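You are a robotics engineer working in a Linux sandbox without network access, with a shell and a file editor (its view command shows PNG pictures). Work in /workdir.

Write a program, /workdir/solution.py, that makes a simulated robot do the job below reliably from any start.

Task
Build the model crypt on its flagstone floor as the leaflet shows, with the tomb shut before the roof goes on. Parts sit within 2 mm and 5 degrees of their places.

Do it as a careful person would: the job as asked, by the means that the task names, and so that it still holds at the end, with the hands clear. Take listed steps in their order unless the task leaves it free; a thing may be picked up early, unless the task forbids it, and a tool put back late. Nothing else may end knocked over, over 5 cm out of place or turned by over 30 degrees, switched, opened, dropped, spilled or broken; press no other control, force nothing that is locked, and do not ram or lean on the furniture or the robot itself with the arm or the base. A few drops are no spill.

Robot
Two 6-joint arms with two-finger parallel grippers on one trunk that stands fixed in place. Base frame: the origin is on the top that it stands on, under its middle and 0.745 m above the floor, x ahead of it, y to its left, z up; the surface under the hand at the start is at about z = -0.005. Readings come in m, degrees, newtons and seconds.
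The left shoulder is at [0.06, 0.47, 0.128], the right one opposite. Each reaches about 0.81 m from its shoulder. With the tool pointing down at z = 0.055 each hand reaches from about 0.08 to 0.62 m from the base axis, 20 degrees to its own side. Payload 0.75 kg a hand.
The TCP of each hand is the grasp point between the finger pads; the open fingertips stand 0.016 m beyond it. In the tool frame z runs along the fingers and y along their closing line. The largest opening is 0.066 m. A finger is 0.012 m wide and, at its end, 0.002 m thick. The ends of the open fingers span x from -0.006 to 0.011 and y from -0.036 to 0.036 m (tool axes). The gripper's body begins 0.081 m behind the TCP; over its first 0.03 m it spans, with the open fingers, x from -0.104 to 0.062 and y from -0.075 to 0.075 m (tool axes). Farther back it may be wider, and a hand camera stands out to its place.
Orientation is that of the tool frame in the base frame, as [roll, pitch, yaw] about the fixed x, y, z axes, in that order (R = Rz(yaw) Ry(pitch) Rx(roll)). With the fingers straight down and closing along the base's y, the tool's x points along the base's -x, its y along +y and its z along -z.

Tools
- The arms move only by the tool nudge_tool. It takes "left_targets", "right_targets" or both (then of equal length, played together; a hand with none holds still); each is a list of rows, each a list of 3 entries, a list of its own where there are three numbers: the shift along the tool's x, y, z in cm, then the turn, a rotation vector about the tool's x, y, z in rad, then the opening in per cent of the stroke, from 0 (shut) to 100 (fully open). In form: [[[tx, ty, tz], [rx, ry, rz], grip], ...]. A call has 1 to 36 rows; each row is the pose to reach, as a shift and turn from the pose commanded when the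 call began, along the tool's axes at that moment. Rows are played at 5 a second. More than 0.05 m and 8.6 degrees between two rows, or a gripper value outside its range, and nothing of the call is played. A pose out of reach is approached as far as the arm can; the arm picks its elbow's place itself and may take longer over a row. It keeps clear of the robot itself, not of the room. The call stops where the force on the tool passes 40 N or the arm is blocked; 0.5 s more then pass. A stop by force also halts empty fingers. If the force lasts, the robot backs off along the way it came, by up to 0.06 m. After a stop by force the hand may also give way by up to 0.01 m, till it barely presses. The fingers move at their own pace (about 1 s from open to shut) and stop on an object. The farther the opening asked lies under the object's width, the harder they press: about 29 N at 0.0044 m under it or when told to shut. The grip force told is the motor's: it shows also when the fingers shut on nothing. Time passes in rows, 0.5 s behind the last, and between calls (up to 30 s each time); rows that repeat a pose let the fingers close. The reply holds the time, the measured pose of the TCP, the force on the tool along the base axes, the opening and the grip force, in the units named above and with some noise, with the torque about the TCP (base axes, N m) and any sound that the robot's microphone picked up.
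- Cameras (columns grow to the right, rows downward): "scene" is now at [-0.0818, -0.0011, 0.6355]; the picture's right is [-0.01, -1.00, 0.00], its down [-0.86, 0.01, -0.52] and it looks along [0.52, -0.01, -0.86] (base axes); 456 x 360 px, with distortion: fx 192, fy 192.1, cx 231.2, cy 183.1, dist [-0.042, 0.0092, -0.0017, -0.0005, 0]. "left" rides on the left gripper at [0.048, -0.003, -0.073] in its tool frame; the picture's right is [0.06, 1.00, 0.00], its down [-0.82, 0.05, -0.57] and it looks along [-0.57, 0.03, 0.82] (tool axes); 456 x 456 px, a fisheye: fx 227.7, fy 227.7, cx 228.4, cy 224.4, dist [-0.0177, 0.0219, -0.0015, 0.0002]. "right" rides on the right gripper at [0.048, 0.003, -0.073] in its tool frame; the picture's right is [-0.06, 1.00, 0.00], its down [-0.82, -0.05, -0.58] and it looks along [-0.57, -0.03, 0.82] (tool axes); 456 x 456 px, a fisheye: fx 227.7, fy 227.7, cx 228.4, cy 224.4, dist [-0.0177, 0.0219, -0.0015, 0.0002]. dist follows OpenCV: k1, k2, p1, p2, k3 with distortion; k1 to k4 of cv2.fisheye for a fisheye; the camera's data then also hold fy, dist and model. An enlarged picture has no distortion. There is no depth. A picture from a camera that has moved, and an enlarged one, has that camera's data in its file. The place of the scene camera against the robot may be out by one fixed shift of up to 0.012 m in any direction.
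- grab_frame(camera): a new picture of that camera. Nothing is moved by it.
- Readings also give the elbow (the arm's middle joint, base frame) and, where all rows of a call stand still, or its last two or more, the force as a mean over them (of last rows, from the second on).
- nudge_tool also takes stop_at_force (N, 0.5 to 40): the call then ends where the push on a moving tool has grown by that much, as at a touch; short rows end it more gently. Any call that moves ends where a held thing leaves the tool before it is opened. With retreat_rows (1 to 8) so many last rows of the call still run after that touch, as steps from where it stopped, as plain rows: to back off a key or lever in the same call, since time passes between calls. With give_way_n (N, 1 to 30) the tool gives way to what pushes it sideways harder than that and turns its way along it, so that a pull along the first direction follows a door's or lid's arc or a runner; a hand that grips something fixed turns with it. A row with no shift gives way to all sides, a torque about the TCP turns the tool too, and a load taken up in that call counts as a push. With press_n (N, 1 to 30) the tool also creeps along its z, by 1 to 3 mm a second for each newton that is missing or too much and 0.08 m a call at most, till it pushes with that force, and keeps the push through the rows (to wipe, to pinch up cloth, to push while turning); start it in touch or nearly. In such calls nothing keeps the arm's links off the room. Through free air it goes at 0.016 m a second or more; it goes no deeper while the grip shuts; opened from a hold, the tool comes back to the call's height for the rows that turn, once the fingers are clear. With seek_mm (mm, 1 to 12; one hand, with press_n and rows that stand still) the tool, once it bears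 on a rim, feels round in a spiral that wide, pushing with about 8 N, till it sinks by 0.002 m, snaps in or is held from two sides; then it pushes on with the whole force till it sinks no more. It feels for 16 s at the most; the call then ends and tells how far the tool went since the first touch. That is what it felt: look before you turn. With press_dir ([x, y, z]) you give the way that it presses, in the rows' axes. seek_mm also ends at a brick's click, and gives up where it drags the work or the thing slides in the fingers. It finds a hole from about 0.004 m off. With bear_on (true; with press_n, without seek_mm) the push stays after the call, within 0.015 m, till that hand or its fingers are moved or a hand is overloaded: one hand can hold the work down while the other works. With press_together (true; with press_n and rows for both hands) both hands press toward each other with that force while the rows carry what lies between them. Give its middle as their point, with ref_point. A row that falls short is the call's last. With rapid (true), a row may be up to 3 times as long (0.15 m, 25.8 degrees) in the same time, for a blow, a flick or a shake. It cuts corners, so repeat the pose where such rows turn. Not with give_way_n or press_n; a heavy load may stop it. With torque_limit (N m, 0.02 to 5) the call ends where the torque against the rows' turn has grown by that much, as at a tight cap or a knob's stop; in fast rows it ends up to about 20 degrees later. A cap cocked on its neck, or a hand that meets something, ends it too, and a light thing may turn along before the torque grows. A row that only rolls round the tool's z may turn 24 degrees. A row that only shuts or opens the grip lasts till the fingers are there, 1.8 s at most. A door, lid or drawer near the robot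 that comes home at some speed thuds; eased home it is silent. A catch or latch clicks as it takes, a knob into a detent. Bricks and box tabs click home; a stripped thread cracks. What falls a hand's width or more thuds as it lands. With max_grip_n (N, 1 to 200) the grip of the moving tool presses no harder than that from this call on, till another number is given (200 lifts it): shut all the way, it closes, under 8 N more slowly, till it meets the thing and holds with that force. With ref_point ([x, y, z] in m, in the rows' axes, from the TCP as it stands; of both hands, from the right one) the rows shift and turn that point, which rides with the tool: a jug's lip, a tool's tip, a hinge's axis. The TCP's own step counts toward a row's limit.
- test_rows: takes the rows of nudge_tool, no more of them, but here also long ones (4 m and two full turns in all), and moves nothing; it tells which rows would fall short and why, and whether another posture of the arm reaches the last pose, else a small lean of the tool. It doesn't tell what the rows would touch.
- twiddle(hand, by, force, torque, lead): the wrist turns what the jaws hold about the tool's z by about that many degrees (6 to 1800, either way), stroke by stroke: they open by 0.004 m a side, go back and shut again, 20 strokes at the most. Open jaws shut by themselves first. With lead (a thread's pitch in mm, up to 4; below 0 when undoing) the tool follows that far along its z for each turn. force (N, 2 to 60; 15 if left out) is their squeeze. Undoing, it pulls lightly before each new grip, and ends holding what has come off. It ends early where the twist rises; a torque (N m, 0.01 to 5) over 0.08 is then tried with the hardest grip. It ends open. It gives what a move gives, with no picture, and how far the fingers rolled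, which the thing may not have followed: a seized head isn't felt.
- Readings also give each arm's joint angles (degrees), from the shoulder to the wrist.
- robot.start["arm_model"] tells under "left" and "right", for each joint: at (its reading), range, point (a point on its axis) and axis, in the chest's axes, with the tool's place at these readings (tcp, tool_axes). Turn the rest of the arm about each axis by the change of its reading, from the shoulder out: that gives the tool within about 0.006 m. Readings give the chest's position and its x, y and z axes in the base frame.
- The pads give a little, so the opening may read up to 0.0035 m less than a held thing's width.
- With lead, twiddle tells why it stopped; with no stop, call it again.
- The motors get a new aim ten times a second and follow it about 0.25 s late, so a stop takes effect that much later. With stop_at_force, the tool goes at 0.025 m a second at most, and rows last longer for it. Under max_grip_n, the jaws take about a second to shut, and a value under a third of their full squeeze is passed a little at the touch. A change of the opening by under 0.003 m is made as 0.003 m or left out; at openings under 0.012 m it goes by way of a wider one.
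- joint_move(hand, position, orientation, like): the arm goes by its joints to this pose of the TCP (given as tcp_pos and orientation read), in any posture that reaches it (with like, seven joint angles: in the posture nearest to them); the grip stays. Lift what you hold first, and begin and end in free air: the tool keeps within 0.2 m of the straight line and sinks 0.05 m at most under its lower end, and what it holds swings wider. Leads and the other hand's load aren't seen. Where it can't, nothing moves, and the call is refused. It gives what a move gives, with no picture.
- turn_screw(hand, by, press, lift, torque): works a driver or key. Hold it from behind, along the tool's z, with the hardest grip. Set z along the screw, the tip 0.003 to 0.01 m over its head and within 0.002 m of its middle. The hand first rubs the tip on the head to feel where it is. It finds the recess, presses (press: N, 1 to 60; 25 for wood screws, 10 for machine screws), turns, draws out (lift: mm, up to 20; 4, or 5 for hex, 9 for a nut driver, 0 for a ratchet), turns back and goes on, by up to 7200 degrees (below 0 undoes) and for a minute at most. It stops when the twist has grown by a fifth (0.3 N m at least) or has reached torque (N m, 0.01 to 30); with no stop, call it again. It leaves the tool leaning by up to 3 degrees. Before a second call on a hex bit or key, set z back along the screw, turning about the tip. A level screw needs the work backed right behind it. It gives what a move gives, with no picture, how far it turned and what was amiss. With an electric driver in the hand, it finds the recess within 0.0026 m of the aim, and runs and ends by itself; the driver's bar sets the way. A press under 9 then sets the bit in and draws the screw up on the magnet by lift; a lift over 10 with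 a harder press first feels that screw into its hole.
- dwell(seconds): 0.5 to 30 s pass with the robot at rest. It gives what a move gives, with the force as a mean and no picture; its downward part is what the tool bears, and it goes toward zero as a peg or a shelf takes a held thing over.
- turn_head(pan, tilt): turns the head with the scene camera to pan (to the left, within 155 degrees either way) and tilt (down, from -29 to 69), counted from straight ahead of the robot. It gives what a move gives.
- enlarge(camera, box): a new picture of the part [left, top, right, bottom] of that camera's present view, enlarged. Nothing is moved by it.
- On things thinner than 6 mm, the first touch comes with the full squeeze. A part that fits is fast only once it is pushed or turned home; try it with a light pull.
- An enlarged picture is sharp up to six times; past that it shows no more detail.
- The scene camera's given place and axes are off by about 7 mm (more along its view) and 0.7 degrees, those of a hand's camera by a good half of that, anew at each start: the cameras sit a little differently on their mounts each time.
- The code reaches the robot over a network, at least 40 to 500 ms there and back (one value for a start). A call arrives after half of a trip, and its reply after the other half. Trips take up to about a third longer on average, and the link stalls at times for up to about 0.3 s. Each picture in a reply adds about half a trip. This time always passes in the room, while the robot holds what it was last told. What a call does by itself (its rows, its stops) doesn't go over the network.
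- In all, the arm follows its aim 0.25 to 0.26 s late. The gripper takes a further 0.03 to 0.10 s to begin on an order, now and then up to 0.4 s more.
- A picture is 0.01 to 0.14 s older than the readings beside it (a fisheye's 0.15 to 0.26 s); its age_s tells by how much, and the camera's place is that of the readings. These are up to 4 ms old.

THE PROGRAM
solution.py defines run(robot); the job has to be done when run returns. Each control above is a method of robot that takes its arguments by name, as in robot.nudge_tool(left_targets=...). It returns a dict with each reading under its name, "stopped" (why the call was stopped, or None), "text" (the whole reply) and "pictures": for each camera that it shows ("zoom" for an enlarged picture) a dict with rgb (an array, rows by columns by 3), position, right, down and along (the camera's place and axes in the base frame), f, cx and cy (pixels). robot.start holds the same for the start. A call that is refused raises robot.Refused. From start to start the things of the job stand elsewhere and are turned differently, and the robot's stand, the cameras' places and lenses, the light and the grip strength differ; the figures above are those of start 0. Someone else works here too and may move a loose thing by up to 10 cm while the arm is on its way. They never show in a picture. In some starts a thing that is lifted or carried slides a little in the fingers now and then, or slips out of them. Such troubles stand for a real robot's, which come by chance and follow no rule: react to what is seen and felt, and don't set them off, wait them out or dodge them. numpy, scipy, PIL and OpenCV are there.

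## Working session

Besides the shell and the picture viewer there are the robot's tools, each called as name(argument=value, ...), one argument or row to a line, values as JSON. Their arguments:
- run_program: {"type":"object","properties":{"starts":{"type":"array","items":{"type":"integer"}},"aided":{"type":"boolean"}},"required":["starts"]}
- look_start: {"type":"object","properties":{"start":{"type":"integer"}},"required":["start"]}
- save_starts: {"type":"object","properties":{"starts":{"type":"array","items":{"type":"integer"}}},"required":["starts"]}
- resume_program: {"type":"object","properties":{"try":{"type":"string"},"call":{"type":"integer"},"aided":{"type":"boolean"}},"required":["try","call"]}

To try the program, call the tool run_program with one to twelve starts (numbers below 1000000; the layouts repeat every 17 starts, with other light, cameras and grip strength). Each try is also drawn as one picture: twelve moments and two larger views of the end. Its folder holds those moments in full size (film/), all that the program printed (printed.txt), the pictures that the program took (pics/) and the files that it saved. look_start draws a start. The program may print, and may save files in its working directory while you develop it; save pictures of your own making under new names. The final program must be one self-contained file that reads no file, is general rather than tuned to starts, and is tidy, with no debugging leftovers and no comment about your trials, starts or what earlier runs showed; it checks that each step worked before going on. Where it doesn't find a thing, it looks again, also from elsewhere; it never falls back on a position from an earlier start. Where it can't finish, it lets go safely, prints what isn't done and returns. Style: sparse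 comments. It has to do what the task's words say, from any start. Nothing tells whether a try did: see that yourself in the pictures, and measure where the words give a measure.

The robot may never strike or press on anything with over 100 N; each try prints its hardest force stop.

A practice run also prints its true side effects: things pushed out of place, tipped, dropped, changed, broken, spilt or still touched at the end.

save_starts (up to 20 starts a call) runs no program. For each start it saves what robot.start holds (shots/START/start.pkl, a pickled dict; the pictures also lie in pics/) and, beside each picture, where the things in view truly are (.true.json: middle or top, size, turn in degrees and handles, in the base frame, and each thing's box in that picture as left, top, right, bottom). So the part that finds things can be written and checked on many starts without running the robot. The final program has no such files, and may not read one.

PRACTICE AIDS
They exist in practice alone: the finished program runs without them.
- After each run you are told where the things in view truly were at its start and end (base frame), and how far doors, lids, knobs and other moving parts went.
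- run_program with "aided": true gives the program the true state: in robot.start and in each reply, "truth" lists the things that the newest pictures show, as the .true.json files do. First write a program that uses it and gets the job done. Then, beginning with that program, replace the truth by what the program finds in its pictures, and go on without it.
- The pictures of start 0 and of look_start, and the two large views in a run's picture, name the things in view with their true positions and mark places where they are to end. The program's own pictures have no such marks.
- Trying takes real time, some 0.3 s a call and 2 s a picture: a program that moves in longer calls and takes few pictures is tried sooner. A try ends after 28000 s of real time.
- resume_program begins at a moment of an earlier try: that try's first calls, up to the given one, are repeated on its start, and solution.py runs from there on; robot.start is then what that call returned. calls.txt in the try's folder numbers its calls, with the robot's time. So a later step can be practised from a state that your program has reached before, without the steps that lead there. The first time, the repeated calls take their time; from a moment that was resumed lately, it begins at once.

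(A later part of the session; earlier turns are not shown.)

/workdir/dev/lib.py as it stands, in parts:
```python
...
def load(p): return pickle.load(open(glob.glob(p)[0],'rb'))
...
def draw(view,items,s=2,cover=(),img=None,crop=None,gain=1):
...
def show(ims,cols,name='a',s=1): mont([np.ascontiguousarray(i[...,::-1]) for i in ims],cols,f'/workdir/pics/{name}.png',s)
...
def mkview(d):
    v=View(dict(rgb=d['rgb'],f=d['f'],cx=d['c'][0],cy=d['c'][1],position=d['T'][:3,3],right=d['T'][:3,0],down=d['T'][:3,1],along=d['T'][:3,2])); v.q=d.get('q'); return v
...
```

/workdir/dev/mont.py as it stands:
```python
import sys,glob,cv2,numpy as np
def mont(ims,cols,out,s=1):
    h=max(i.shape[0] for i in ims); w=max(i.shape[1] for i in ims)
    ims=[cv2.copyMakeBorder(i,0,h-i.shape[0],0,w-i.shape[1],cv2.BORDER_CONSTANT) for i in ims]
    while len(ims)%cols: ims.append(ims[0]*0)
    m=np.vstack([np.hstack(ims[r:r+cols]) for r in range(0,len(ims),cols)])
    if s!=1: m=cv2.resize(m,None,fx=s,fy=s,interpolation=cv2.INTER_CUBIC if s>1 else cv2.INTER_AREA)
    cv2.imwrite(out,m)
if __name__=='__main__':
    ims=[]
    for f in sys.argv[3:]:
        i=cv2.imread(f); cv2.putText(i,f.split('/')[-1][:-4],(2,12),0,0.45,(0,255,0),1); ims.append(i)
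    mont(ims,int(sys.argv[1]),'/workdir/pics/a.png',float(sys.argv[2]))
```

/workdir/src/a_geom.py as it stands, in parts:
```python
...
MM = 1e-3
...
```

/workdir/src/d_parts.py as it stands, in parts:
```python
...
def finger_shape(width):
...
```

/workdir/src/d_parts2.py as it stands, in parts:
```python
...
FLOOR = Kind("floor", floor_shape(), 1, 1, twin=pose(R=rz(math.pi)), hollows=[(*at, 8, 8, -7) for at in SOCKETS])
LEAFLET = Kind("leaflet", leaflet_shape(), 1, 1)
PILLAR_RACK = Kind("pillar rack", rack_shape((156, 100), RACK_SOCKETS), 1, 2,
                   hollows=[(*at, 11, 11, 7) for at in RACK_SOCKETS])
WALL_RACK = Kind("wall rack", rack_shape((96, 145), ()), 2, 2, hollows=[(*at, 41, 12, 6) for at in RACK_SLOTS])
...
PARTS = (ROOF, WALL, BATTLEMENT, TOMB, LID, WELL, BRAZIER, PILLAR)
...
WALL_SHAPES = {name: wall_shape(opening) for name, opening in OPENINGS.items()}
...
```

run_program(
  starts=[103,102],
)

```text
start 103: the program ran to its end; ended at 998 s after 717 calls; force stops 0; side effects: none; picture: runs/015_start103/film.png
truly, at the start (base frame, m): crypt floor middle [0.4, 0.037, 0.016], turned 175.0 degrees; crypt pillar middle [0.173, 0.158, 0.034], turned 29.0 degrees; crypt pillar middle [0.177, 0.294, 0.034], turned -71.0 degrees; crypt pillar middle [0.139, 0.19, 0.009], turned -53.0 degrees; crypt pillar middle [0.283, 0.328, 0.05], turned -91.0 degrees; crypt pillar middle [0.256, 0.161, 0.043], turned 33.0 degrees; crypt pillar middle [0.221, 0.095, 0.043], turned 101.0 degrees; plain wall middle [0.465, 0.252, 0.041], turned -91.0 degrees; window wall middle [0.325, -0.175, 0.041], turned -91.0 degrees; window wall middle [0.415, 0.253, 0.041], turned -91.0 degrees; plain wall middle [0.275, -0.173, 0.041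], turned -91.0 degrees; barred wall middle [0.365, 0.255, 0.041], turned -91.0 degrees; door wall middle [0.225, -0.172, 0.041], turned -91.0 degrees; stone tomb middle [0.319, 0.408, 0.018], turned -68.0 degrees; tomb lid middle [0.46, 0.387, 0.017], turned -15.0 degrees; stone well middle [0.208, 0.4, 0.019], turned -24.0 degrees
truly, at the end (base frame, m): crypt floor middle [0.4, 0.036, 0.016], turned 175.0 degrees; crypt pillar middle [0.396, -0.008, 0.051], turned -5.0 degrees; crypt pillar middle [0.323, 0.078, 0.051], turned -95.0 degrees; crypt pillar middle [0.317, -0.002, 0.051], turned 85.0 degrees; crypt pillar middle [0.403, 0.071, 0.051], turned 175.0 degrees; crypt pillar middle [0.487, 0.114, 0.027], turned -95.0 degrees; crypt pillar middle [0.476, -0.015, 0.051], turned 85.0 degrees; plain wall middle [0.435, -0.012, 0.051], turned -5.0 degrees; window wall middle [0.48, 0.025, 0.051], turned 85.0 degrees; window wall middle [0.356, -0.005, 0.051], turned -4.0 degrees; plain wall middle [0.32, 0.038, 0.051], turned -94.0 degrees; barred wall middle [0.445, 0.067, 0.051], turned -5.0 degrees; door wall middle [0.083, -0.166, 0.026], turned -120.0 degrees; stone tomb middle [0.44, 0.028, 0.03], turned -5.0 degrees; tomb lid middle [0.44, 0.027, 0.043], turned 175.0 degrees; stone well middle [0.36, 0.034, 0.031], turned 11.0 degrees
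4] [0.5 0.9 -0.1 1.1 -0.7 0.4]
993   seated pillar 0.32 0.31 0.38 [0.3 0.0 0.7] [-1.4 -0.8 -0.1 -0.2 0.9 3.0]
993   seated pillar 0.46 0.46 0.99 [0.1 0.0 0.4] [0.1 -0.4 -0.7 -0.2 -0.3 -0.1]
993   seated pillar 0.12 0.16 0.60 [3.1 1.0 6.4] [-1.3 0.3 -0.8 -5.7 1.8 -2.2]
993   seated pillar 0.46 0.47 0.99 [0.2 0.0 0.4] [0.4 -0.7 -1.1 -0.1 0.1 0.4]
993   seated plain wall 0.32 0.31 0.69 [1.1 0.1 0.9] [-0.5 -2.5 -1.8 -0.8 0.5 -0.4]
Not done: door wall, roof, battlement, battlement, brazier, brazier

start 102: the program ran to its end; ended at 1257 s after 791 calls; force stops 0; side effects: none; picture: runs/015_start102/film.png
truly, at the start (base frame, m): crypt floor middle [0.428, 0.026, 0.008], turned 89.0 degrees; crypt pillar middle [0.286, 0.022, 0.036], turned 66.0 degrees; crypt pillar middle [0.143, 0.215, 0.001], turned -32.0 degrees; crypt pillar middle [0.24, -0.036, 0.036], turned -88.0 degrees; crypt pillar middle [0.282, 0.321, 0.043], turned -88.0 degrees; crypt pillar middle [0.24, 0.136, 0.01], turned 36.0 degrees; crypt pillar middle [0.184, 0.104, 0.027], turned 97.0 degrees; plain wall middle [0.467, 0.255, 0.033], turned -88.0 degrees; window wall middle [0.351, -0.179, 0.033], turned -88.0 degrees; window wall middle [0.418, 0.254, 0.033], turned -88.0 degrees; plain wall middle [0.301, -0.18, 0.033], turned -88.0 degrees; barred wall middle [0.368, 0.252, 0.033], turned -88.0 degrees; door wall middle [0.251, -0.182, 0.033], turned -88.0 degrees; stone tomb middle [0.323, 0.386, 0.01], turned -88.0 degrees; tomb lid middle [0.47, 0.43, 0.01], turned -170.0 degrees; stone well middle [0.099, 0.324, 0.002], turned 124.0 degrees
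truly, at the end (base frame, m): crypt floor middle [0.428, 0.026, 0.008], turned 89.0 degrees; crypt pillar middle [0.461, -0.055, 0.044], turned -1.0 degrees; crypt pillar middle [0.463, 0.025, 0.044], turned 89.0 degrees; crypt pillar middle [0.381, -0.053, 0.044], turned -91.0 degrees; crypt pillar middle [0.465, 0.105, 0.044], turned -91.0 degrees; crypt pillar middle [0.383, 0.027, 0.044], turned 179.0 degrees; crypt pillar middle [0.385, 0.107, 0.044], turned 89.0 degrees; plain wall middle [0.425, 0.106, 0.043], turned -2.0 degrees; window wall middle [0.422, -0.054, 0.043], turned 179.0 degrees; window wall middle [0.384, 0.067, 0.043], turned -91.0 degrees; plain wall middle [0.382, -0.013, 0.043], turned -91.0 degrees; barred wall middle [0.462, -0.015, 0.043], turned -91.0 degrees; door wall middle [0.464, 0.065, 0.043], turned -92.0 degrees; stone tomb middle [0.423, -0.015, 0.022], turned 89.0 degrees; tomb lid middle [0.423, -0.015, 0.036], turned -91.0 degrees; stone well middle [0.424, 0.066, 0.023], turned 79.0 degrees
ated(arm, view, thing)
  File "solution.py", line 1646, in check_seated
    free = self.sight(arm, view, thing, L=spread(2, 3.5))
  File "solution.py", line 1588, in sight
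    return Fit(thing.shape, T, root(L @ L.T), [(view, self.cover(arm, thing))])
  File "solution.py", line 714, in __init__
    metric = sum((e.J @ L).T @ (e.J @ L) for e in found) / sum(e.n for e in found)
             ~~~~~~~~~~~~~~~~~~~~~~~~~~~~~~~~~~~~~~~~~~~~^~~~~~~~~~~~~~~~~~~~~~~~~
ZeroDivisionError: division by zero
```

```bash
cd /workdir && grep 'LEG\|INSERTED\|Looking\|REDO\|INSPECT\|survey\|tight\|gone' runs/015_start103/printed.txt | cut -c1-130; echo; grep 'LEG\|INSERTED\|Looking\|REDO\|INSPECT\|survey\|tight\|gone' runs/015_start102/printed.txt | cut -c1-130
```

```text
9 survey 14 {} [('barred wall', 0.43)]
98 LEG left tomb to [-40.0 0.0 -4.0] 0.33 [20.2 20.0]
122 INSERTED tomb 1
127 LEG left well to [40.0 0.0 -4.0] 0.13 [19.9 20.2]
148 INSERTED well 1
153 LEG left lid to [-40.0 0.0 9.0] 1.04 [20.3 19.8]
177 INSERTED lid 1
181 LEG right pillar to [-80.0 40.0 0.0] 0.20 [30.1 30.1]
209 INSERTED pillar 1
213 LEG left pillar to [-80.0 -40.0 0.0] 0.09 [20.0 19.9]
238 INSERTED pillar 1
242 LEG left pillar to [0.0 -40.0 0.0] 0.08 [0.8 0.1]
265 INSERTED pillar 1
270 LEG left pillar to [80.0 -40.0 0.0] 0.05 [10.3 10.0]
289 INSERTED pillar 1
294 LEG left pillar to [0.0 40.0 0.0] 0.09 [20.0 20.0]
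314 INSERTED pillar 1
318 LEG left pillar to [80.0 40.0 0.0] 1.58 [30.4 60.0]
343 INSERTED pillar 1
348 LEG left plain wall to [-40.0 40.0 0.0] 1.02 [30.5 30.6]
387 INSERTED plain wall 1
391 LEG left window wall to [40.0 40.0 0.0] 0.25 [9.6 10.1]
434 INSERTED window wall 3
438 LEG right window wall to [-80.0 0.0 0.0] 2.31 [38.3 40.2]
Looking again: the window wall does not go in
541 survey 14 {} [('barred wall', 0.43)]
541 LEG left window wall to [-80.0 0.0 0.0] 2.94 [50.0 40.0]
584 INSERTED window wall 1
588 REDO window wall [0.3 2.5 2.4]
588 LEG left window wall to [-80.0 0.0 0.0] 1.68 [32.3 30.0]
646 INSERTED window wall 6
650 REDO window wall None
650 LEG left window wall to [-80.0 0.0 0.0] 1.74 [30.3 29.5]
Looking again: the window wall slid too far in the fingers
712 survey 14 {} [('barred wall', 0.43)]
712 LEG right plain wall to [80.0 0.0 0.0] 1.06 [9.4 10.0]
751 INSERTED plain wall 2
755 LEG right window wall to None 3.92 [39.4 50.0]
784 LEG left window wall to [-80.0 0.0 0.0] 0.97 [29.8 29.9]
821 INSERTED window wall 1
826 LEG left barred wall to [-40.0 -40.0 0.0] 0.16 [9.1 9.9]
856 INSERTED barred wall 1
860 LEG left door wall to [40.0 -40.0 0.0] 1.22 [32.2 29.9]
Looking again: the door wall does not go in
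Looking again: the floor is not in sight
Looking again: the floor is not in sight
Looking again: the floor is not in sight
Looking again: the floor is not in sight
Looking again: the floor is not in sight
Looking again: the floor is not in sight
Looking again: the floor is not in sight
Looking again: the floor is not in sight
Looking again: the floor is not in sight
Looking again: the floor is not in sight
Looking again: the floor is not in sight

10 survey 23 {} []
101 LEG left tomb to [-40.0 0.0 -4.0] 0.41 [20.0 20.0]
127 INSERTED tomb 1
132 LEG left well to [40.0 0.0 -4.0] 0.14 [19.6 19.9]
163 INSERTED well 2
167 LEG left lid to [-40.0 0.0 9.0] 1.15 [29.7 30.0]
204 INSERTED lid 1
209 LEG left pillar to [80.0 -40.0 0.0] 0.10 [10.3 9.9]
235 INSERTED pillar 1
239 LEG right pillar to [-80.0 -40.0 0.0] 0.11 [20.4 20.1]
265 INSERTED pillar 1
270 LEG left pillar to [80.0 40.0 0.0] 0.04 [10.0 10.0]
298 INSERTED pillar 1
303 LEG left pillar to [0.0 -40.0 0.0] 1.62 [41.2 50.1]
330 INSERTED pillar 1
335 LEG right pillar to [-80.0 40.0 0.0] 0.05 [0.0 0.1]
360 INSERTED pillar 1
365 LEG right pillar to [0.0 40.0 0.0] 0.74 [40.0 50.1]
387 INSERTED pillar 1
391 LEG left window wall to [40.0 40.0 0.0] 0.17 [2.6 0.0]
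428 INSERTED window wall 1
433 LEG right plain wall to [-40.0 40.0 0.0] 0.13 [10.5 10.0]
470 INSERTED plain wall 1
475 LEG left plain wall to [80.0 0.0 0.0] 0.13 [0.8 0.1]
Looking again: the plain wall does not go in
559 survey 23 {} []
559 LEG left plain wall to [80.0 0.0 0.0] 0.04 [0.6 0.0]
600 INSERTED plain wall 2
604 LEG right window wall to [-80.0 0.0 0.0] 0.30 [9.6 10.3]
640 INSERTED window wall 1
644 LEG left barred wall to [-40.0 -40.0 0.0] 1.23 [29.4 30.0]
Looking again: the barred wall does not go in
741 gone barred wall 0.25 1.00
741 survey 23 {} []
741 LEG right barred wall to [-40.0 -40.0 0.0] 0.98 [30.2 30.0]
775 INSERTED barred wall 1
780 LEG left door wall to [40.0 -40.0 0.0] 2.13 [41.9 40.0]
Looking again: the door wall does not go in
880 survey 23 {} []
880 LEG right door wall to None 3.40 [39.8 50.0]
915 LEG left door wall to [40.0 -40.0 0.0] 0.40 [10.0 10.0]
952 INSERTED door wall 1
960 LEG right roof to [-40.0 0.0 56.0] 0.40 [30.1 30.0]
1000 INSERTED roof 3
1005 LEG right battlement to [-40.0 -40.0 62.0] 0.88 [35.5 39.8]
1036 INSERTED battlement 3
1042 REDO battlement [4.2 2.3 1.5]
1042 LEG right battlement to [-40.0 -40.0 62.0] 1.61 [38.6 40.1]
Looking again: the battlement does not go in
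1122 survey 23 {} []
1122 LEG right battlement to [-40.0 -40.0 62.0] 0.91 [40.8 40.0]
1148 INSERTED battlement 1
1153 LEG right battlement to [-40.0 40.0 62.0] 0.62 [15.5 20.0]
1177 INSERTED battlement 1
1182 LEG left brazier to [80.0 -40.0 56.0] 0.13 [30.1 31.0]
1215 INSERTED brazier 2
1220 LEG right brazier to [80.0 40.0 56.0] 0.62 [39.7 39.8]
1246 INSERTED brazier 1
```

View /workdir/runs/015_start102/film.png

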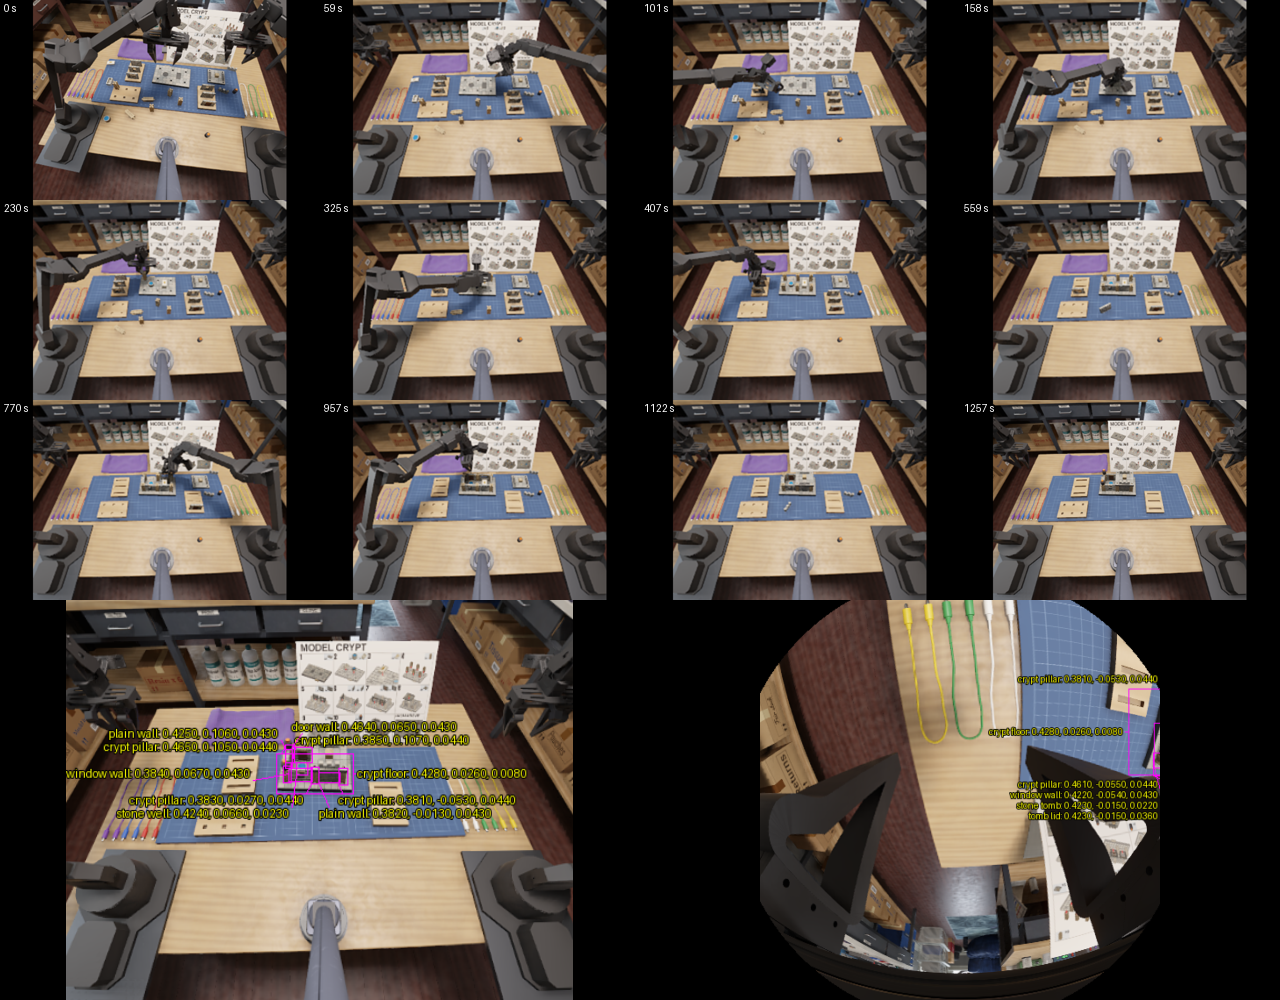

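```bash
cd /workdir && cat > dev/lg.sh <<'E'
#!/bin/bash
# lg.sh run from to
awk -v a=$2 -v b=$3 '$1+0>=a && $1+0<=b' /workdir/runs/$1/printed.txt | grep -v neighbour | cut -c1-${4:-120}
E
chmod +x dev/lg.sh; dev/lg.sh 015_start102 475 545
```

```text
475   floor 0.71 0.41 [-0.0 0.2 0.1 -0.0 0.0 0.0]
475   seated plain wall 0.63 0.65 0.56 [0.8 0.1 0.9] [0.8 0.2 -0.4 -1.0 -0.1 0.1]
475 LEG left plain wall to [80.0 0.0 0.0] 0.13 [0.8 0.1]
484 identify plain wall 0.60 [0.6] 0.97 [-2.7 -0.3 -1.7 -0.2 2.0 0.9] k35
488   down 0 0.55 [1.4 -2.5 -0.4 -1.7 -1.0 -0.1] [-0.1 0.3 -0.1 0.2 -0.4 -0.2]
490   grip 9.00 [-1.6 0.6 0.3 -0.5 -1.9 -0.0]
495   hold [0.55, 0.53] 0.98 [-1.1 -0.2 -1.3 0.3 -0.8 0.3] [0.3 0.3 0.2 0.3 0.3 0.1] k36
495   floor 0.78 0.35 [0.6 -0.3 0.0 0.1 -0.1 0.1]
496   settle [-0.3 -0.3 -1.8 -0.0 -0.1 -0.1]
498   lower 50.67 [0.6 -0.6 51.9 -0.2 0.1 0.0]
500   lower 45.92 [1.4 -0.5 52.2 -0.3 -0.3 0.1]
503   lower 50.57 [0.3 -0.6 52.2 -0.1 -0.1 0.0]
504   lower 46.18 [1.7 -0.4 51.2 -0.3 -0.3 0.2]
504   hold [0.53, 0.53] 1.00 [1.5 -0.1 -0.2 0.1 1.9 0.1] [0.2 0.2 0.2 0.2 0.2 0.1] k37
504   floor 0.79 0.33 [-0.3 0.2 0.0 -0.1 0.0 0.0]
508   lower 46.72 [1.2 -0.3 52.4 -0.3 -0.5 0.1]
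511   lower 47.02 [2.8 -0.2 50.3 -0.3 -0.4 0.2]
513   lower 40.29 [4.4 0.2 44.3 -0.3 -0.7 0.2]
515   lower 34.26 [4.0 0.3 40.6 -0.4 -0.7 0.3]
515   hold [0.32, 0.51] 0.99 [16.8 0.1 -5.5 -0.2 22.4 -0.0] [0.3 0.1 0.3 0.1 0.2 0.1] k38
515   floor 0.70 0.33 [0.1 -0.1 -0.1 0.0 -0.1 0.0]
519   lower 47.45 [3.4 0.7 53.3 -0.4 -0.7 0.1]
520   settle [-0.3 -0.3 -0.5 -0.2 0.4 0.1]
522   lower 52.05 [1.1 0.3 53.1 0.2 0.1 0.0]
524   lower 47.13 [2.8 -0.1 51.9 -0.1 -0.6 0.3]
524   hold [0.57, 0.58] 0.99 [-0.6 0.2 -0.6 -0.6 -0.0 0.0] [1.2 0.5 0.6 0.5 0.9 0.6] k39
524   floor 0.51 0.52 [0.5 -0.6 -0.2 -0.1 0.2 -0.0]
527   lower 48.73 [1.2 -0.5 53.4 -0.0 -0.3 -0.3]
528   settle [0.1 -0.1 1.3 0.1 0.1 0.2]
530   lower 53.84 [1.1 -1.1 58.4 -0.2 -0.2 0.1]
530   hold [0.57, 0.57] 1.00 [2.5 -0.3 -0.3 0.6 5.2 0.2] [0.8 0.3 0.4 0.3 0.5 0.4] k40
530   floor 0.55 0.42 [-0.2 0.6 0.1 0.0 0.1 -0.0]
531   settle [-0.3 -1.2 0.8 0.0 0.3 0.1]
532   settle [-0.4 -0.9 0.6 0.1 0.3 0.1]
534   lower 53.14 [1.5 -0.5 53.2 -0.1 -0.3 0.1]
536   lower 47.24 [2.3 -1.0 52.2 -0.3 -0.7 -0.0]
539   lower 47.45 [2.9 0.7 52.6 -0.1 -0.8 0.1]
```

```bash
cd /workdir && dev/lg.sh 015_start102 644 722 | grep -v settle; dev/lg.sh 015_start102 780 862 | grep -v settle
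```

```text
644   floor 0.70 0.39 [-0.6 -0.4 0.7 -0.1 0.2 -0.0]
644   seated window wall 0.63 0.65 0.51 [0.5 0.0 1.0] [-1.1 -0.0 0.2 -0.3 1.9 0.5]
644 LEG left barred wall to [-40.0 -40.0 0.0] 1.23 [29.4 30.0]
654 identify barred wall 0.69 [0.69] 0.92 [-4.2 -0.6 2.0 -0.5 1.4 0.3] k48
657   down 0 0.64 [0.2 0.2 -0.2 -0.1 -0.1 -0.1] [-0.0 0.3 -0.5 0.3 -0.2 -0.1]
659   grip 9.00 [-0.3 0.0 -0.3 0.1 -0.3 -0.0]
664   hold [0.59, 0.61] 0.97 [-1.0 0.1 0.5 -0.1 0.1 0.3] [0.3 0.7 0.4 0.5 0.3 0.5] k49
664   floor 0.61 0.24 [-2.4 -0.0 0.2 0.2 0.1 -0.1]
667   lower 53.47 [-0.4 -2.0 54.3 -0.3 -0.2 -0.1]
669   lower 48.35 [0.1 -1.6 54.5 -0.5 -0.6 -0.2]
674   lower 53.14 [-1.1 -0.9 54.4 -0.1 0.1 -0.2]
676   lower 48.39 [0.3 -0.5 54.4 -0.1 -0.4 -0.2]
676   hold [0.61, 0.61] 0.97 [-0.6 -0.3 0.1 0.3 -0.1 -0.4] [0.5 0.8 0.5 0.6 0.4 0.7] k50
676   floor 0.56 0.24 [1.3 -0.8 -0.4 0.0 0.0 0.1]
682   lower 52.29 [1.2 -0.3 54.8 0.0 -0.4 -0.0]
684   lower 48.81 [1.0 -0.7 55.1 -0.7 -0.5 0.2]
688   lower 51.07 [-0.6 -0.9 55.0 -0.4 -0.2 0.1]
690   lower 48.97 [0.1 -2.8 53.6 -0.8 -0.6 -0.0]
690   hold [0.63, 0.63] 0.97 [1.6 -0.8 -0.9 0.9 2.8 -0.7] [0.5 0.8 0.5 0.7 0.4 0.7] k51
690   floor 0.58 0.23 [-0.0 -0.1 -0.1 0.0 0.0 0.0]
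695   lower 52.17 [0.7 -2.3 53.7 -0.5 -0.1 0.1]
697   lower 47.75 [0.8 -0.8 54.2 -0.3 -0.8 -0.2]
702   lower 48.60 [0.8 -2.5 53.4 -0.8 -0.4 -0.0]
702   hold [0.63, 0.63] 0.94 [-0.1 0.2 0.3 -0.2 -0.4 0.2] [0.5 1.0 0.6 0.8 0.4 0.8] k52
702   floor 0.59 0.22 [-0.0 0.0 -0.1 -0.0 0.0 -0.0]
705   lower 52.41 [1.7 -2.4 53.7 -0.6 -0.3 0.1]
707   lower 47.66 [2.0 -1.5 53.9 -0.6 -0.8 0.2]
710   lower 51.79 [0.9 -1.6 53.1 -0.5 -0.2 0.1]
712   lower 47.06 [0.4 -2.7 51.8 -0.8 -0.6 -0.0]
712   hold [0.62, 0.64] 0.94 [0.5 -0.1 -0.9 0.1 1.9 -0.2] [0.6 1.1 0.6 0.9 0.4 0.8] k53
712   floor 0.58 0.22 [-0.1 0.1 0.0 0.0 0.0 -0.0]
715   lower 48.89 [1.8 -1.0 54.1 -0.6 -0.5 0.1]
718   lower 53.26 [0.8 -0.5 58.2 -0.5 -0.3 0.1]
780   floor 0.76 0.24 [0.2 0.0 -0.0 0.0 0.0 0.0]
780   seated barred wall 0.57 0.59 0.99 [0.6 0.2 0.2] [0.8 0.4 -1.2 -0.2 -0.5 -0.1]
780 LEG left door wall to [40.0 -40.0 0.0] 2.13 [41.9 40.0]
792 identify door wall 0.55 [0.56] 0.89 [5.2 -3.4 -5.1 -0.3 2.1 -1.6] k58
795   down 0 0.47 [-1.9 1.3 2.4 1.3 1.3 0.3] [1.9 -0.9 1.4 -0.2 -0.3 0.1]
798   grip 9.40 [-3.5 -0.1 -1.3 0.4 0.5 -0.7]
803   hold [0.62, 0.62] 1.00 [-1.6 -0.3 2.7 0.3 -4.4 -0.1] [0.4 1.0 0.4 0.6 0.3 0.5] k59
803   floor 0.48 0.22 [-1.5 -0.8 -0.5 0.0 0.1 -0.1]
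809   lower 51.01 [1.9 -1.5 54.1 -0.5 -0.3 0.6]
811   lower 48.07 [-0.7 -1.7 51.8 -0.7 -0.1 -0.0]
812   lower 45.79 [0.9 -2.3 51.6 -0.9 -0.6 0.3]
816   lower 49.71 [0.1 -0.6 52.0 -0.1 -0.3 -0.3]
817   lower 46.01 [1.0 -2.0 51.3 -0.6 -0.5 -0.1]
817   hold [0.58, 0.58] 0.99 [2.0 -0.1 -3.0 0.2 3.6 0.1] [0.4 0.8 0.4 0.6 0.3 0.6] k60
817   floor 0.52 0.24 [0.2 0.1 -0.0 -0.0 0.0 0.1]
820   lower 47.48 [1.2 -1.9 52.2 -0.6 -0.5 0.5]
823   lower 49.95 [0.6 -1.6 52.1 -0.2 -0.2 -0.0]
825   lower 46.06 [1.0 -2.8 51.2 -0.8 -0.3 0.2]
825   hold [0.59, 0.58] 0.98 [2.0 -0.0 -3.9 -0.1 5.1 -0.1] [0.4 0.6 0.4 0.5 0.3 0.6] k61
825   floor 0.52 0.20 [-0.1 0.1 -0.1 -0.0 0.0 -0.1]
828   lower 48.79 [1.0 -0.9 54.8 -0.4 -0.3 -0.1]
832   lower 52.40 [1.6 -0.4 54.9 -0.3 -0.6 0.4]
833   lower 48.85 [0.6 -0.4 54.6 -0.6 -0.6 -0.1]
833   hold [0.57, 0.58] 0.93 [0.4 0.1 -1.6 0.2 2.4 0.3] [0.4 0.5 0.3 0.5 0.3 0.6] k62
833   floor 0.52 0.18 [-0.3 0.0 -0.0 -0.0 0.1 -0.1]
839   lower 50.66 [0.5 -1.5 56.4 -0.7 -0.5 0.2]
842   lower 53.21 [1.2 -0.4 55.5 -0.4 -0.4 0.4]
844   lower 49.52 [0.4 -0.8 54.9 -0.6 -0.4 0.0]
844   hold [0.6, 0.6] 0.99 [0.6 -0.0 -1.5 -0.2 1.9 -0.1] [0.4 0.5 0.4 0.7 0.3 0.7] k63
844   floor 0.51 0.19 [0.1 -0.2 0.0 0.0 0.0 -0.0]
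849   lower 51.27 [0.2 -0.4 55.9 -0.2 -0.2 0.2]
852   lower 52.30 [-0.0 -0.1 55.8 0.0 -0.1 0.1]
854   lower 49.81 [0.4 -0.8 55.9 -0.3 -0.2 0.2]
```

```bash
cd /workdir/dev && cat > kv.py <<'E'
from lib import *
KINDS={k.name:k for k in PARTS+(FLOOR,LEAFLET,PILLAR_RACK,WALL_RACK)}
def shape_of(n): return WALL_SHAPES[n] if n in WALL_SHAPES else KINDS[n].shape
def kload(run,k):
    d=pickle.load(open(glob.glob(f'/workdir/runs/{run}/k{k:03d}.pkl')[0],'rb')); d['v']=mkview(d['view']); return d
def kdraw(d,s=2,lines=True):
    v=d['v']; items=[(shape_of(n),d['T'] if sub and d['T'] is not None else T) for n,T,sub,pl in d['things'] if n!='leaflet']
    cover=[(sh,T,-0.5*MM) for sh,T in items]
    if d['tool'] is not None: cover.append((finger_shape(d['width']),d['tool'],-.2*MM)); items.append(cover[-1][:2])
    return draw(v,items if lines else [],s,cover)
if __name__=='__main__':
    run=sys.argv[1]; s=float(sys.argv[2]); cols=int(sys.argv[3])
    show([kdraw(kload(run,abs(int(k))),s,int(k)>0) for k in sys.argv[4:]],cols)
E
rm -f ../pics/a.png; python3 kv.py 015_start102 1.6 2 36 37 -37 -38
```

```text
(no output)
```

View /workdir/pics/a.png

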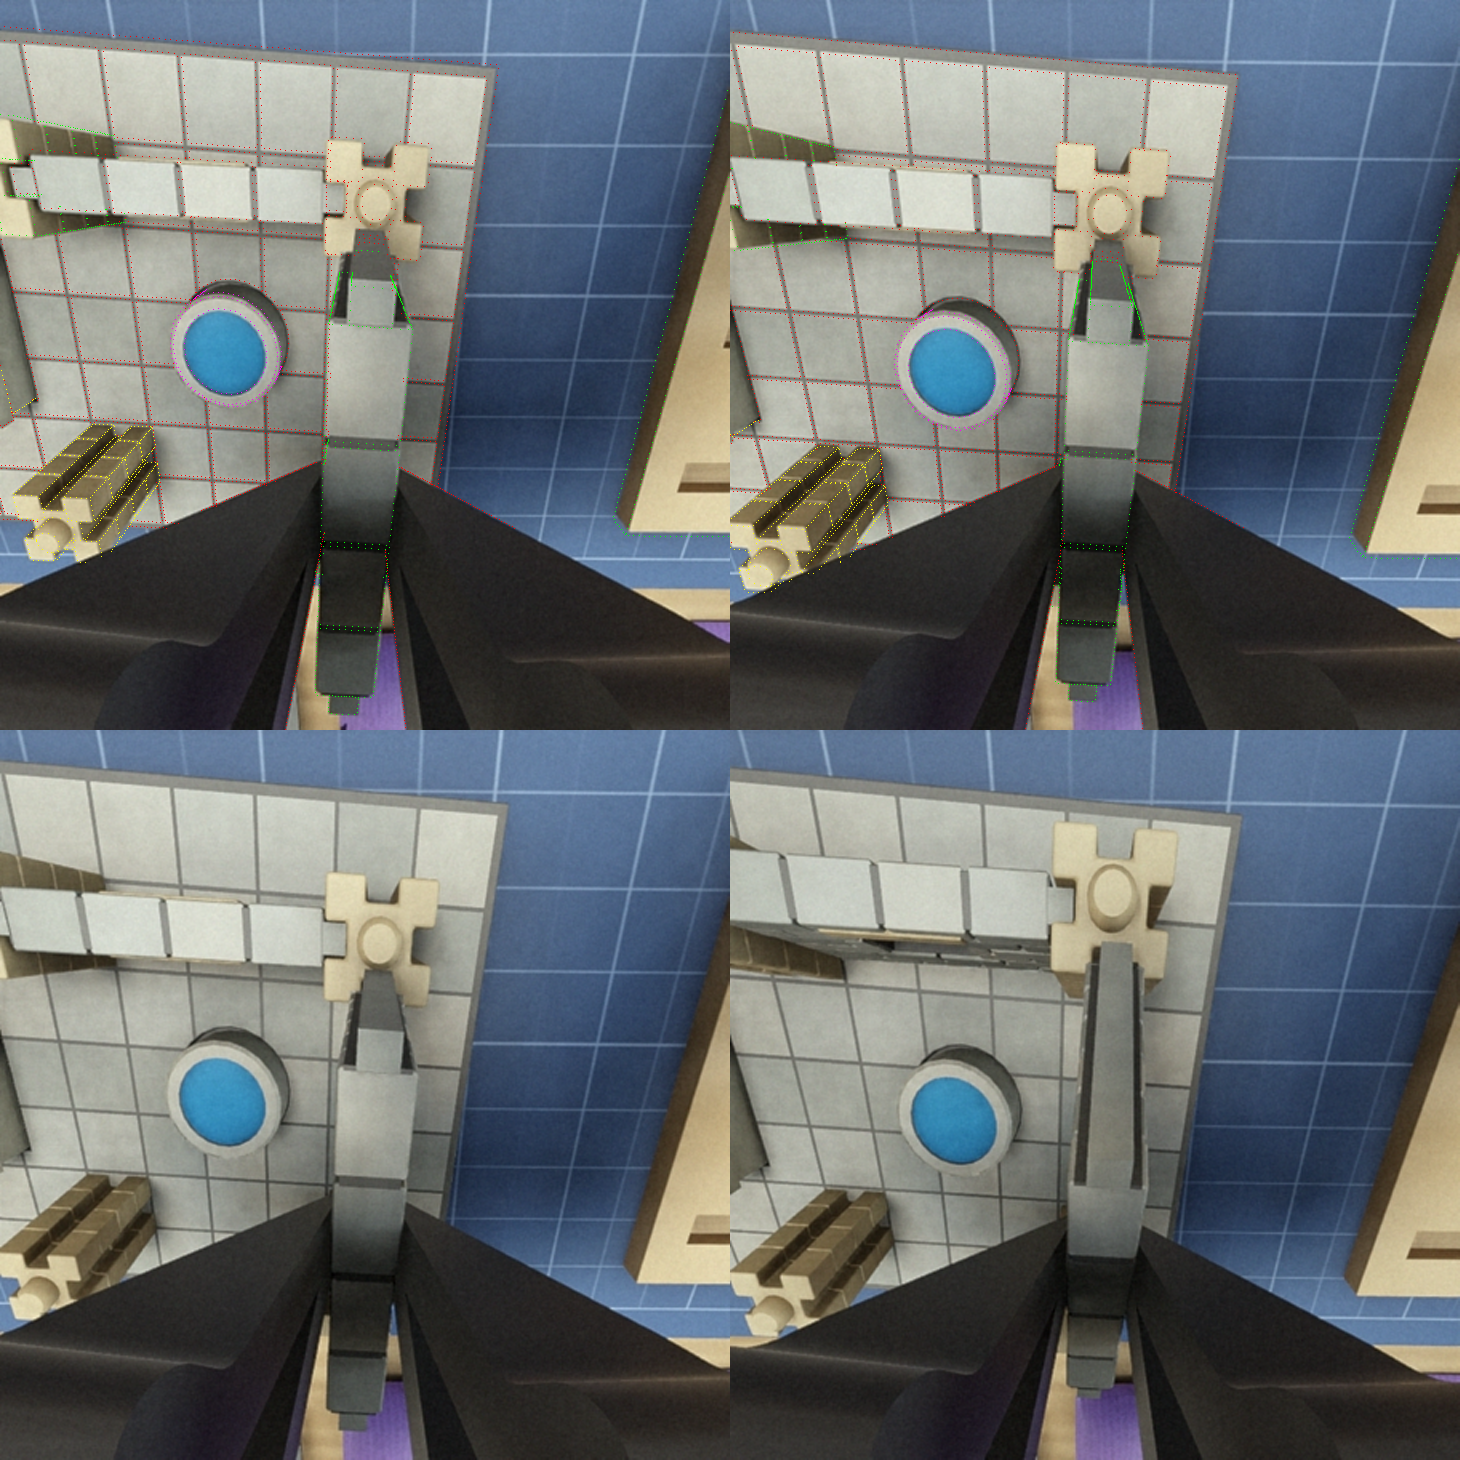

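```bash
cd /workdir && ls dev runs; cat dev/exp3.py | cut -c1-200 | head -50; head -5 runs/015_start102/calls.txt | cut -c1-200; sed -n 300,303p runs/015_start102/calls.txt | cut -c1-300
```

```text
dev:
c1.py
c2.py
cal20.pkl
cal21.pkl
cal27.pkl
cal30.pkl
cal31.pkl
d1.py
det.pkl
ed.py
exp1.py
exp2.py
exp3.py
exp4.py
exp5.py
exp6.py
f1.py
kv.py
lg.sh
lib.py
m1.py
m2.py
m3.py
mkov.py
mont.py
ov.pkl
p1.py
t1.py
t2.py
t3.py
t4.py

runs:
002_start1
003_start15
004_start15
005_start15
006_start14
006_start15
007_start15
008_start20
008_start21
008_start27
008_start30
008_start31
009_start15
010_start102
010_start103
010_start104
010_start105
010_start106
010_start107
010_start108
010_start109
010_start110
010_start111
010_start112
010_start113
011_start114
011_start115
011_start116
011_start117
011_start118
012_start107
013_start107
014_start102
014_start103
015_start102
015_start103
import pickle,time
def run(robot):
    out={'truth':robot.start['truth'],'tiles':[],'hand':[],'fing':[]}
    def jm(h,T): return robot.joint_move(hand=h,position=T[:3,3].tolist(),orientation=Rotation.from_matrix(T[:3,:3]).as_euler('xyz',degrees=True).tolist())
    home={h:pose([0.39,SHOULDER[h][1],0.22],ry(math.pi)) for h in SHOULDER}
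    for h in home: jm(h,home[h])
    robot.turn_head(pan=0,tilt=58); robot.dwell(seconds=0.5)
    s=robot.grab_frame(camera='scene')['pictures']['scene']; out['scene']=s
    for v in (-58,-2,54):
        for u in (-148,-75,-2,71):
            b=[int(s['cx']+u),int(s['cy']+v)]
            out['tiles'].append(robot.enlarge(camera='scene',box=b+[b[0]+76,b[1]+60])['pictures']['zoom'])
    F=np.array([t for t in out['truth'] if t['name']=='crypt floor'][0]['centre'])
    rng=np.random.default_rng(int(F[0]*1e4))
    for h in home:
        az=math.atan2(*(F-SHOULDER[h])[1::-1])
        n=0
        while n<7:
            R=rz(az+rng.uniform(-.3,.3))@ry((180-rng.uniform(0,30))*DEG)@rx(rng.uniform(-.3,.3))@rz(rng.uniform(-2.5,2.5) if n else 0)
            p=F-R@(np.array([0.048,0,-0.073])+unit(np.array([-0.25,0,0.95]))*rng.uniform(.22,.27))
            T=pose(p,R); q=ik(h,T)
            if q is None or q[2]<40*DEG or q[4]<25*DEG or p[2]<0.14 or p[0]>0.42: continue
            r=jm(h,T); r=robot.dwell(seconds=0.5); n+=1
            out['hand'].append((h,r,robot.enlarge(camera=h,box=[110,30,346,266])['pictures']['zoom'],T))
            if n==1:
                for g in (100,60,30,0):
                    r=robot.nudge_tool(**{h+'_targets':[[[0,0,0],[0,0,0],g]]*4})
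                    out['fing'].append((h,r,robot.enlarge(camera=h,box=[128,130,328,330])['pictures']['zoom']))
                robot.nudge_tool(**{h+'_targets':[[[0,0,0],[0,0,0],100]]})
        jm(h,home[h])
    pickle.dump(out,open('o.pkl','wb'))
1 0.8 s joint_move
2 5.4 s nudge_tool
3 6.3 s joint_move
4 9.5 s nudge_tool
5 10.7 s turn_head
300 550.0 s nudge_tool
301 550.9 s nudge_tool
302 552.3 s nudge_tool
303 554.5 s nudge_tool
```

```bash
cd /workdir && cat dev/exp2.py | cut -c1-220; ls runs/005_start15 runs/006_start15 runs/007_start15 | head -30; cat dev/exp1.py | cut -c1-200 | head -30
```

```text
import pickle,time
np.set_printoptions(linewidth=220,suppress=True,precision=2)
def run(robot):
    h='right'; log=[]
    def rd(r): return pose(r[h+'_tcp_pos'],Rotation.from_euler('xyz',r[h+'_orientation'],degrees=True).as_matrix())
    P,yaw,tilt=[0.36,-0.09,0.16],50,0
    T=pose(P,rz(yaw*DEG)@ry((180-tilt)*DEG))
    r=robot.joint_move(hand=h,position=list(P),orientation=Rotation.from_matrix(T[:3,:3]).as_euler('xyz',degrees=True).tolist())
    S={'cmd':T}; q0=ik(h,T)
    def go(qs,**k):
        rows=[]
        for a in qs:
            N=fk(h,q0+np.array(a)*DEG); D=inv(S['cmd'])@N
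            rows.append([(D[:3,3]*100).tolist(),rotvec(D[:3,:3]).tolist(),100])
        r=robot.nudge_tool(right_targets=rows,**k); S['cmd']=N
        return (ik(h,rd(r))-q0)/DEG
    o=np.ones(6)
    t=time.time()
    a=np.zeros(6)
    for mask in (np.eye(6)[5],o):
      for step,n in ((0.005,10),(0.01,10),(0.02,10),(0.04,5),(0.1,2),(0.3,1)):
        res=[]
        for k in range(8):
            res.append(go([a+mask*step*(i+1) for i in range(n)])); a=a+mask*step*n; res[-1]-=a
        print(step,n); print(np.array(res).T[[0,1,2,4] if mask[0] else [4]])
        if mask[0]: go([a*.7,a*.4,0*a,-1*o,-2*o,-o,0*o]); a=0*a
    print(time.time()-t)
    print(' '*2000)
runs/005_start15:
calls.txt
film
film.png
o.pkl
pics
printed.txt
solution.py

runs/006_start15:
calls.txt
film
film.png
pics
printed.txt
solution.py

runs/007_start15:
calls.txt
film
film.png
pics
printed.txt
solution.py
import pickle,time
def run(robot):
    h='right'; log=[]
    def rd(r): return pose(r[h+'_tcp_pos'],Rotation.from_euler('xyz',r[h+'_orientation'],degrees=True).as_matrix())
    for P,yaw,tilt,pics in (([0.33,-0.12,0.12],50,0,True),([0.45,0.0,0.13],50,25,False)):
        T=pose(P,rz(yaw*DEG)@ry((180-tilt)*DEG))
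        r=robot.joint_move(hand=h,position=list(P),orientation=Rotation.from_matrix(T[:3,:3]).as_euler('xyz',degrees=True).tolist())
        cmd=T; q0=ik(h,T)
        for k in range(4):
            print('dwell',r['clock'],((ik(h,rd(r))-q0)/DEG).round(2),r[h+'_tcp_pos'],r[h+'_joint angles'],(ik(h,rd(r))/DEG).round(2)); r=robot.dwell(seconds=[0.5,1,5,1][k])
        for j in range(6):
            for n,a in enumerate([0.5,1,1.5,2,2.1,2.2,2,1.7,1.4,1.1,0.8,0.5,0,-1,-2,-1.7,-1.4,-1.1,-0.8,-0.4,0]):
                q=q0.copy(); q[j]+=a*DEG
                N=fk(h,q); D=inv(cmd)@N
                r=robot.nudge_tool(right_targets=[[(D[:3,3]*100).tolist(),rotvec(D[:3,:3]).tolist(),100]]*2); cmd=N
                e=dict(j=j,a=a,qc=q,q=ik(h,rd(r)),r=r)
                if pics and n in (1,5,8,11,14,17,20): e['pic']=robot.enlarge(camera=h,box=[110,30,346,266])['pictures']['zoom']
                log.append(e)
    pickle.dump(log,open('o.pkl','wb'))
    print('\n'*3)
```

```bash
cd /workdir && cat runs/007_start15/printed.txt | cut -c1-120 | head -60
```

```text
0.005 10
[[ 0.14  0.04  0.02  0.02 -0.09  0.05  0.15  0.15]]
0.01 10
[[ 0.15  0.15  0.15  0.16  0.15 -0.08 -0.08  0.26]]
0.02 10
[[-0.05 -0.17 -0.04 -0.06  0.29  0.29  0.14  0.27]]
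0.04 5
[[ 0.27  0.22  0.22  0.24  0.02 -0.18 -0.18 -0.18]]
0.1 2
[[-0.06  0.02  0.36  0.36  0.36  0.07  0.35  0.29]]
0.3 1
[[-0.13 -0.04  0.31  0.28 -0.09  0.    0.23  0.1 ]]
0.005 10
[[-0.02 -0.07 -0.12 -0.13 -0.22 -0.27 -0.31 -0.31]
 [ 0.68  0.65  0.59  0.51  0.6   0.58  0.57  0.56]
 [ 0.51  0.43  0.41  0.58  0.53  0.54  0.44  0.48]
 [ 0.16  0.13 -0.03 -0.38  0.31  0.18 -0.15 -0.33]]
0.01 10
[[-0.26 -0.35 -0.35 -0.31 -0.31 -0.27 -0.27 -0.32]
 [ 0.31  0.71  0.58  0.55  0.5   0.49  0.46  0.48]
 [ 0.53  0.55  0.41  0.45  0.44  0.23  0.32  0.19]
 [-0.43  0.04 -0.19  0.    0.15 -0.03 -0.09 -0.09]]
0.02 10
[[-0.4  -0.42 -0.39 -0.33 -0.26 -0.31 -0.25 -0.36]
 [ 0.45  0.61  0.51  0.5   0.47  0.52  0.59  0.38]
 [ 0.94  0.56  0.49  0.26  0.37  0.36  0.44  0.45]
 [-0.1   0.22 -0.02  0.02 -0.17 -0.01 -0.29 -0.29]]
0.04 5
[[-0.42 -0.39 -0.36 -0.23 -0.31 -0.37 -0.37 -0.39]
 [ 0.56  0.71  0.67  0.48  0.44  0.42  0.87  0.69]
 [ 0.05  0.13  0.04  0.25  0.41  0.37  0.33  0.19]
 [-0.01  0.25  0.18 -0.16 -0.28 -0.32  0.34 -0.26]]
0.1 2
[[-0.33 -0.36 -0.36 -0.33 -0.34 -0.41 -0.36 -0.49]
 [ 0.32  0.63  0.57  0.4   0.78  0.58  0.49  0.36]
 [ 0.41  0.14  0.2   0.27  0.31  0.38  0.15  0.21]
 [-0.43  0.13  0.02 -0.19  0.17 -0.11  0.01 -0.25]]
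0.3 1
[[-0.58 -0.52 -0.45 -0.54 -0.54 -0.49 -0.51 -0.39]
 [ 0.51  0.6   0.57  0.55  0.41  0.39  0.25  0.81]
 [-0.14 -0.12 -0.11 -0.24  0.09  0.11  0.43  0.01]
 [ 0.33  0.1   0.01 -0.06 -0.17  0.01 -0.4   0.24]]
142.36081099510193
                                                                                                                        
```

```bash
cd /workdir/dev && cat > t1.py <<'E'
from kv import *
ims=[]
for k,box in ((36,(190,80,280,220)),(37,(190,80,280,220)),(38,(190,50,280,310))):
    d=kload('015_start102',k); s=5
    ims.append(kdraw(d,s)[box[1]*s:box[1]*s+760,box[0]*s:box[2]*s])
show(ims,3)
E
rm -f ../pics/a.png; python3 t1.py
```

```text
(no output)
```

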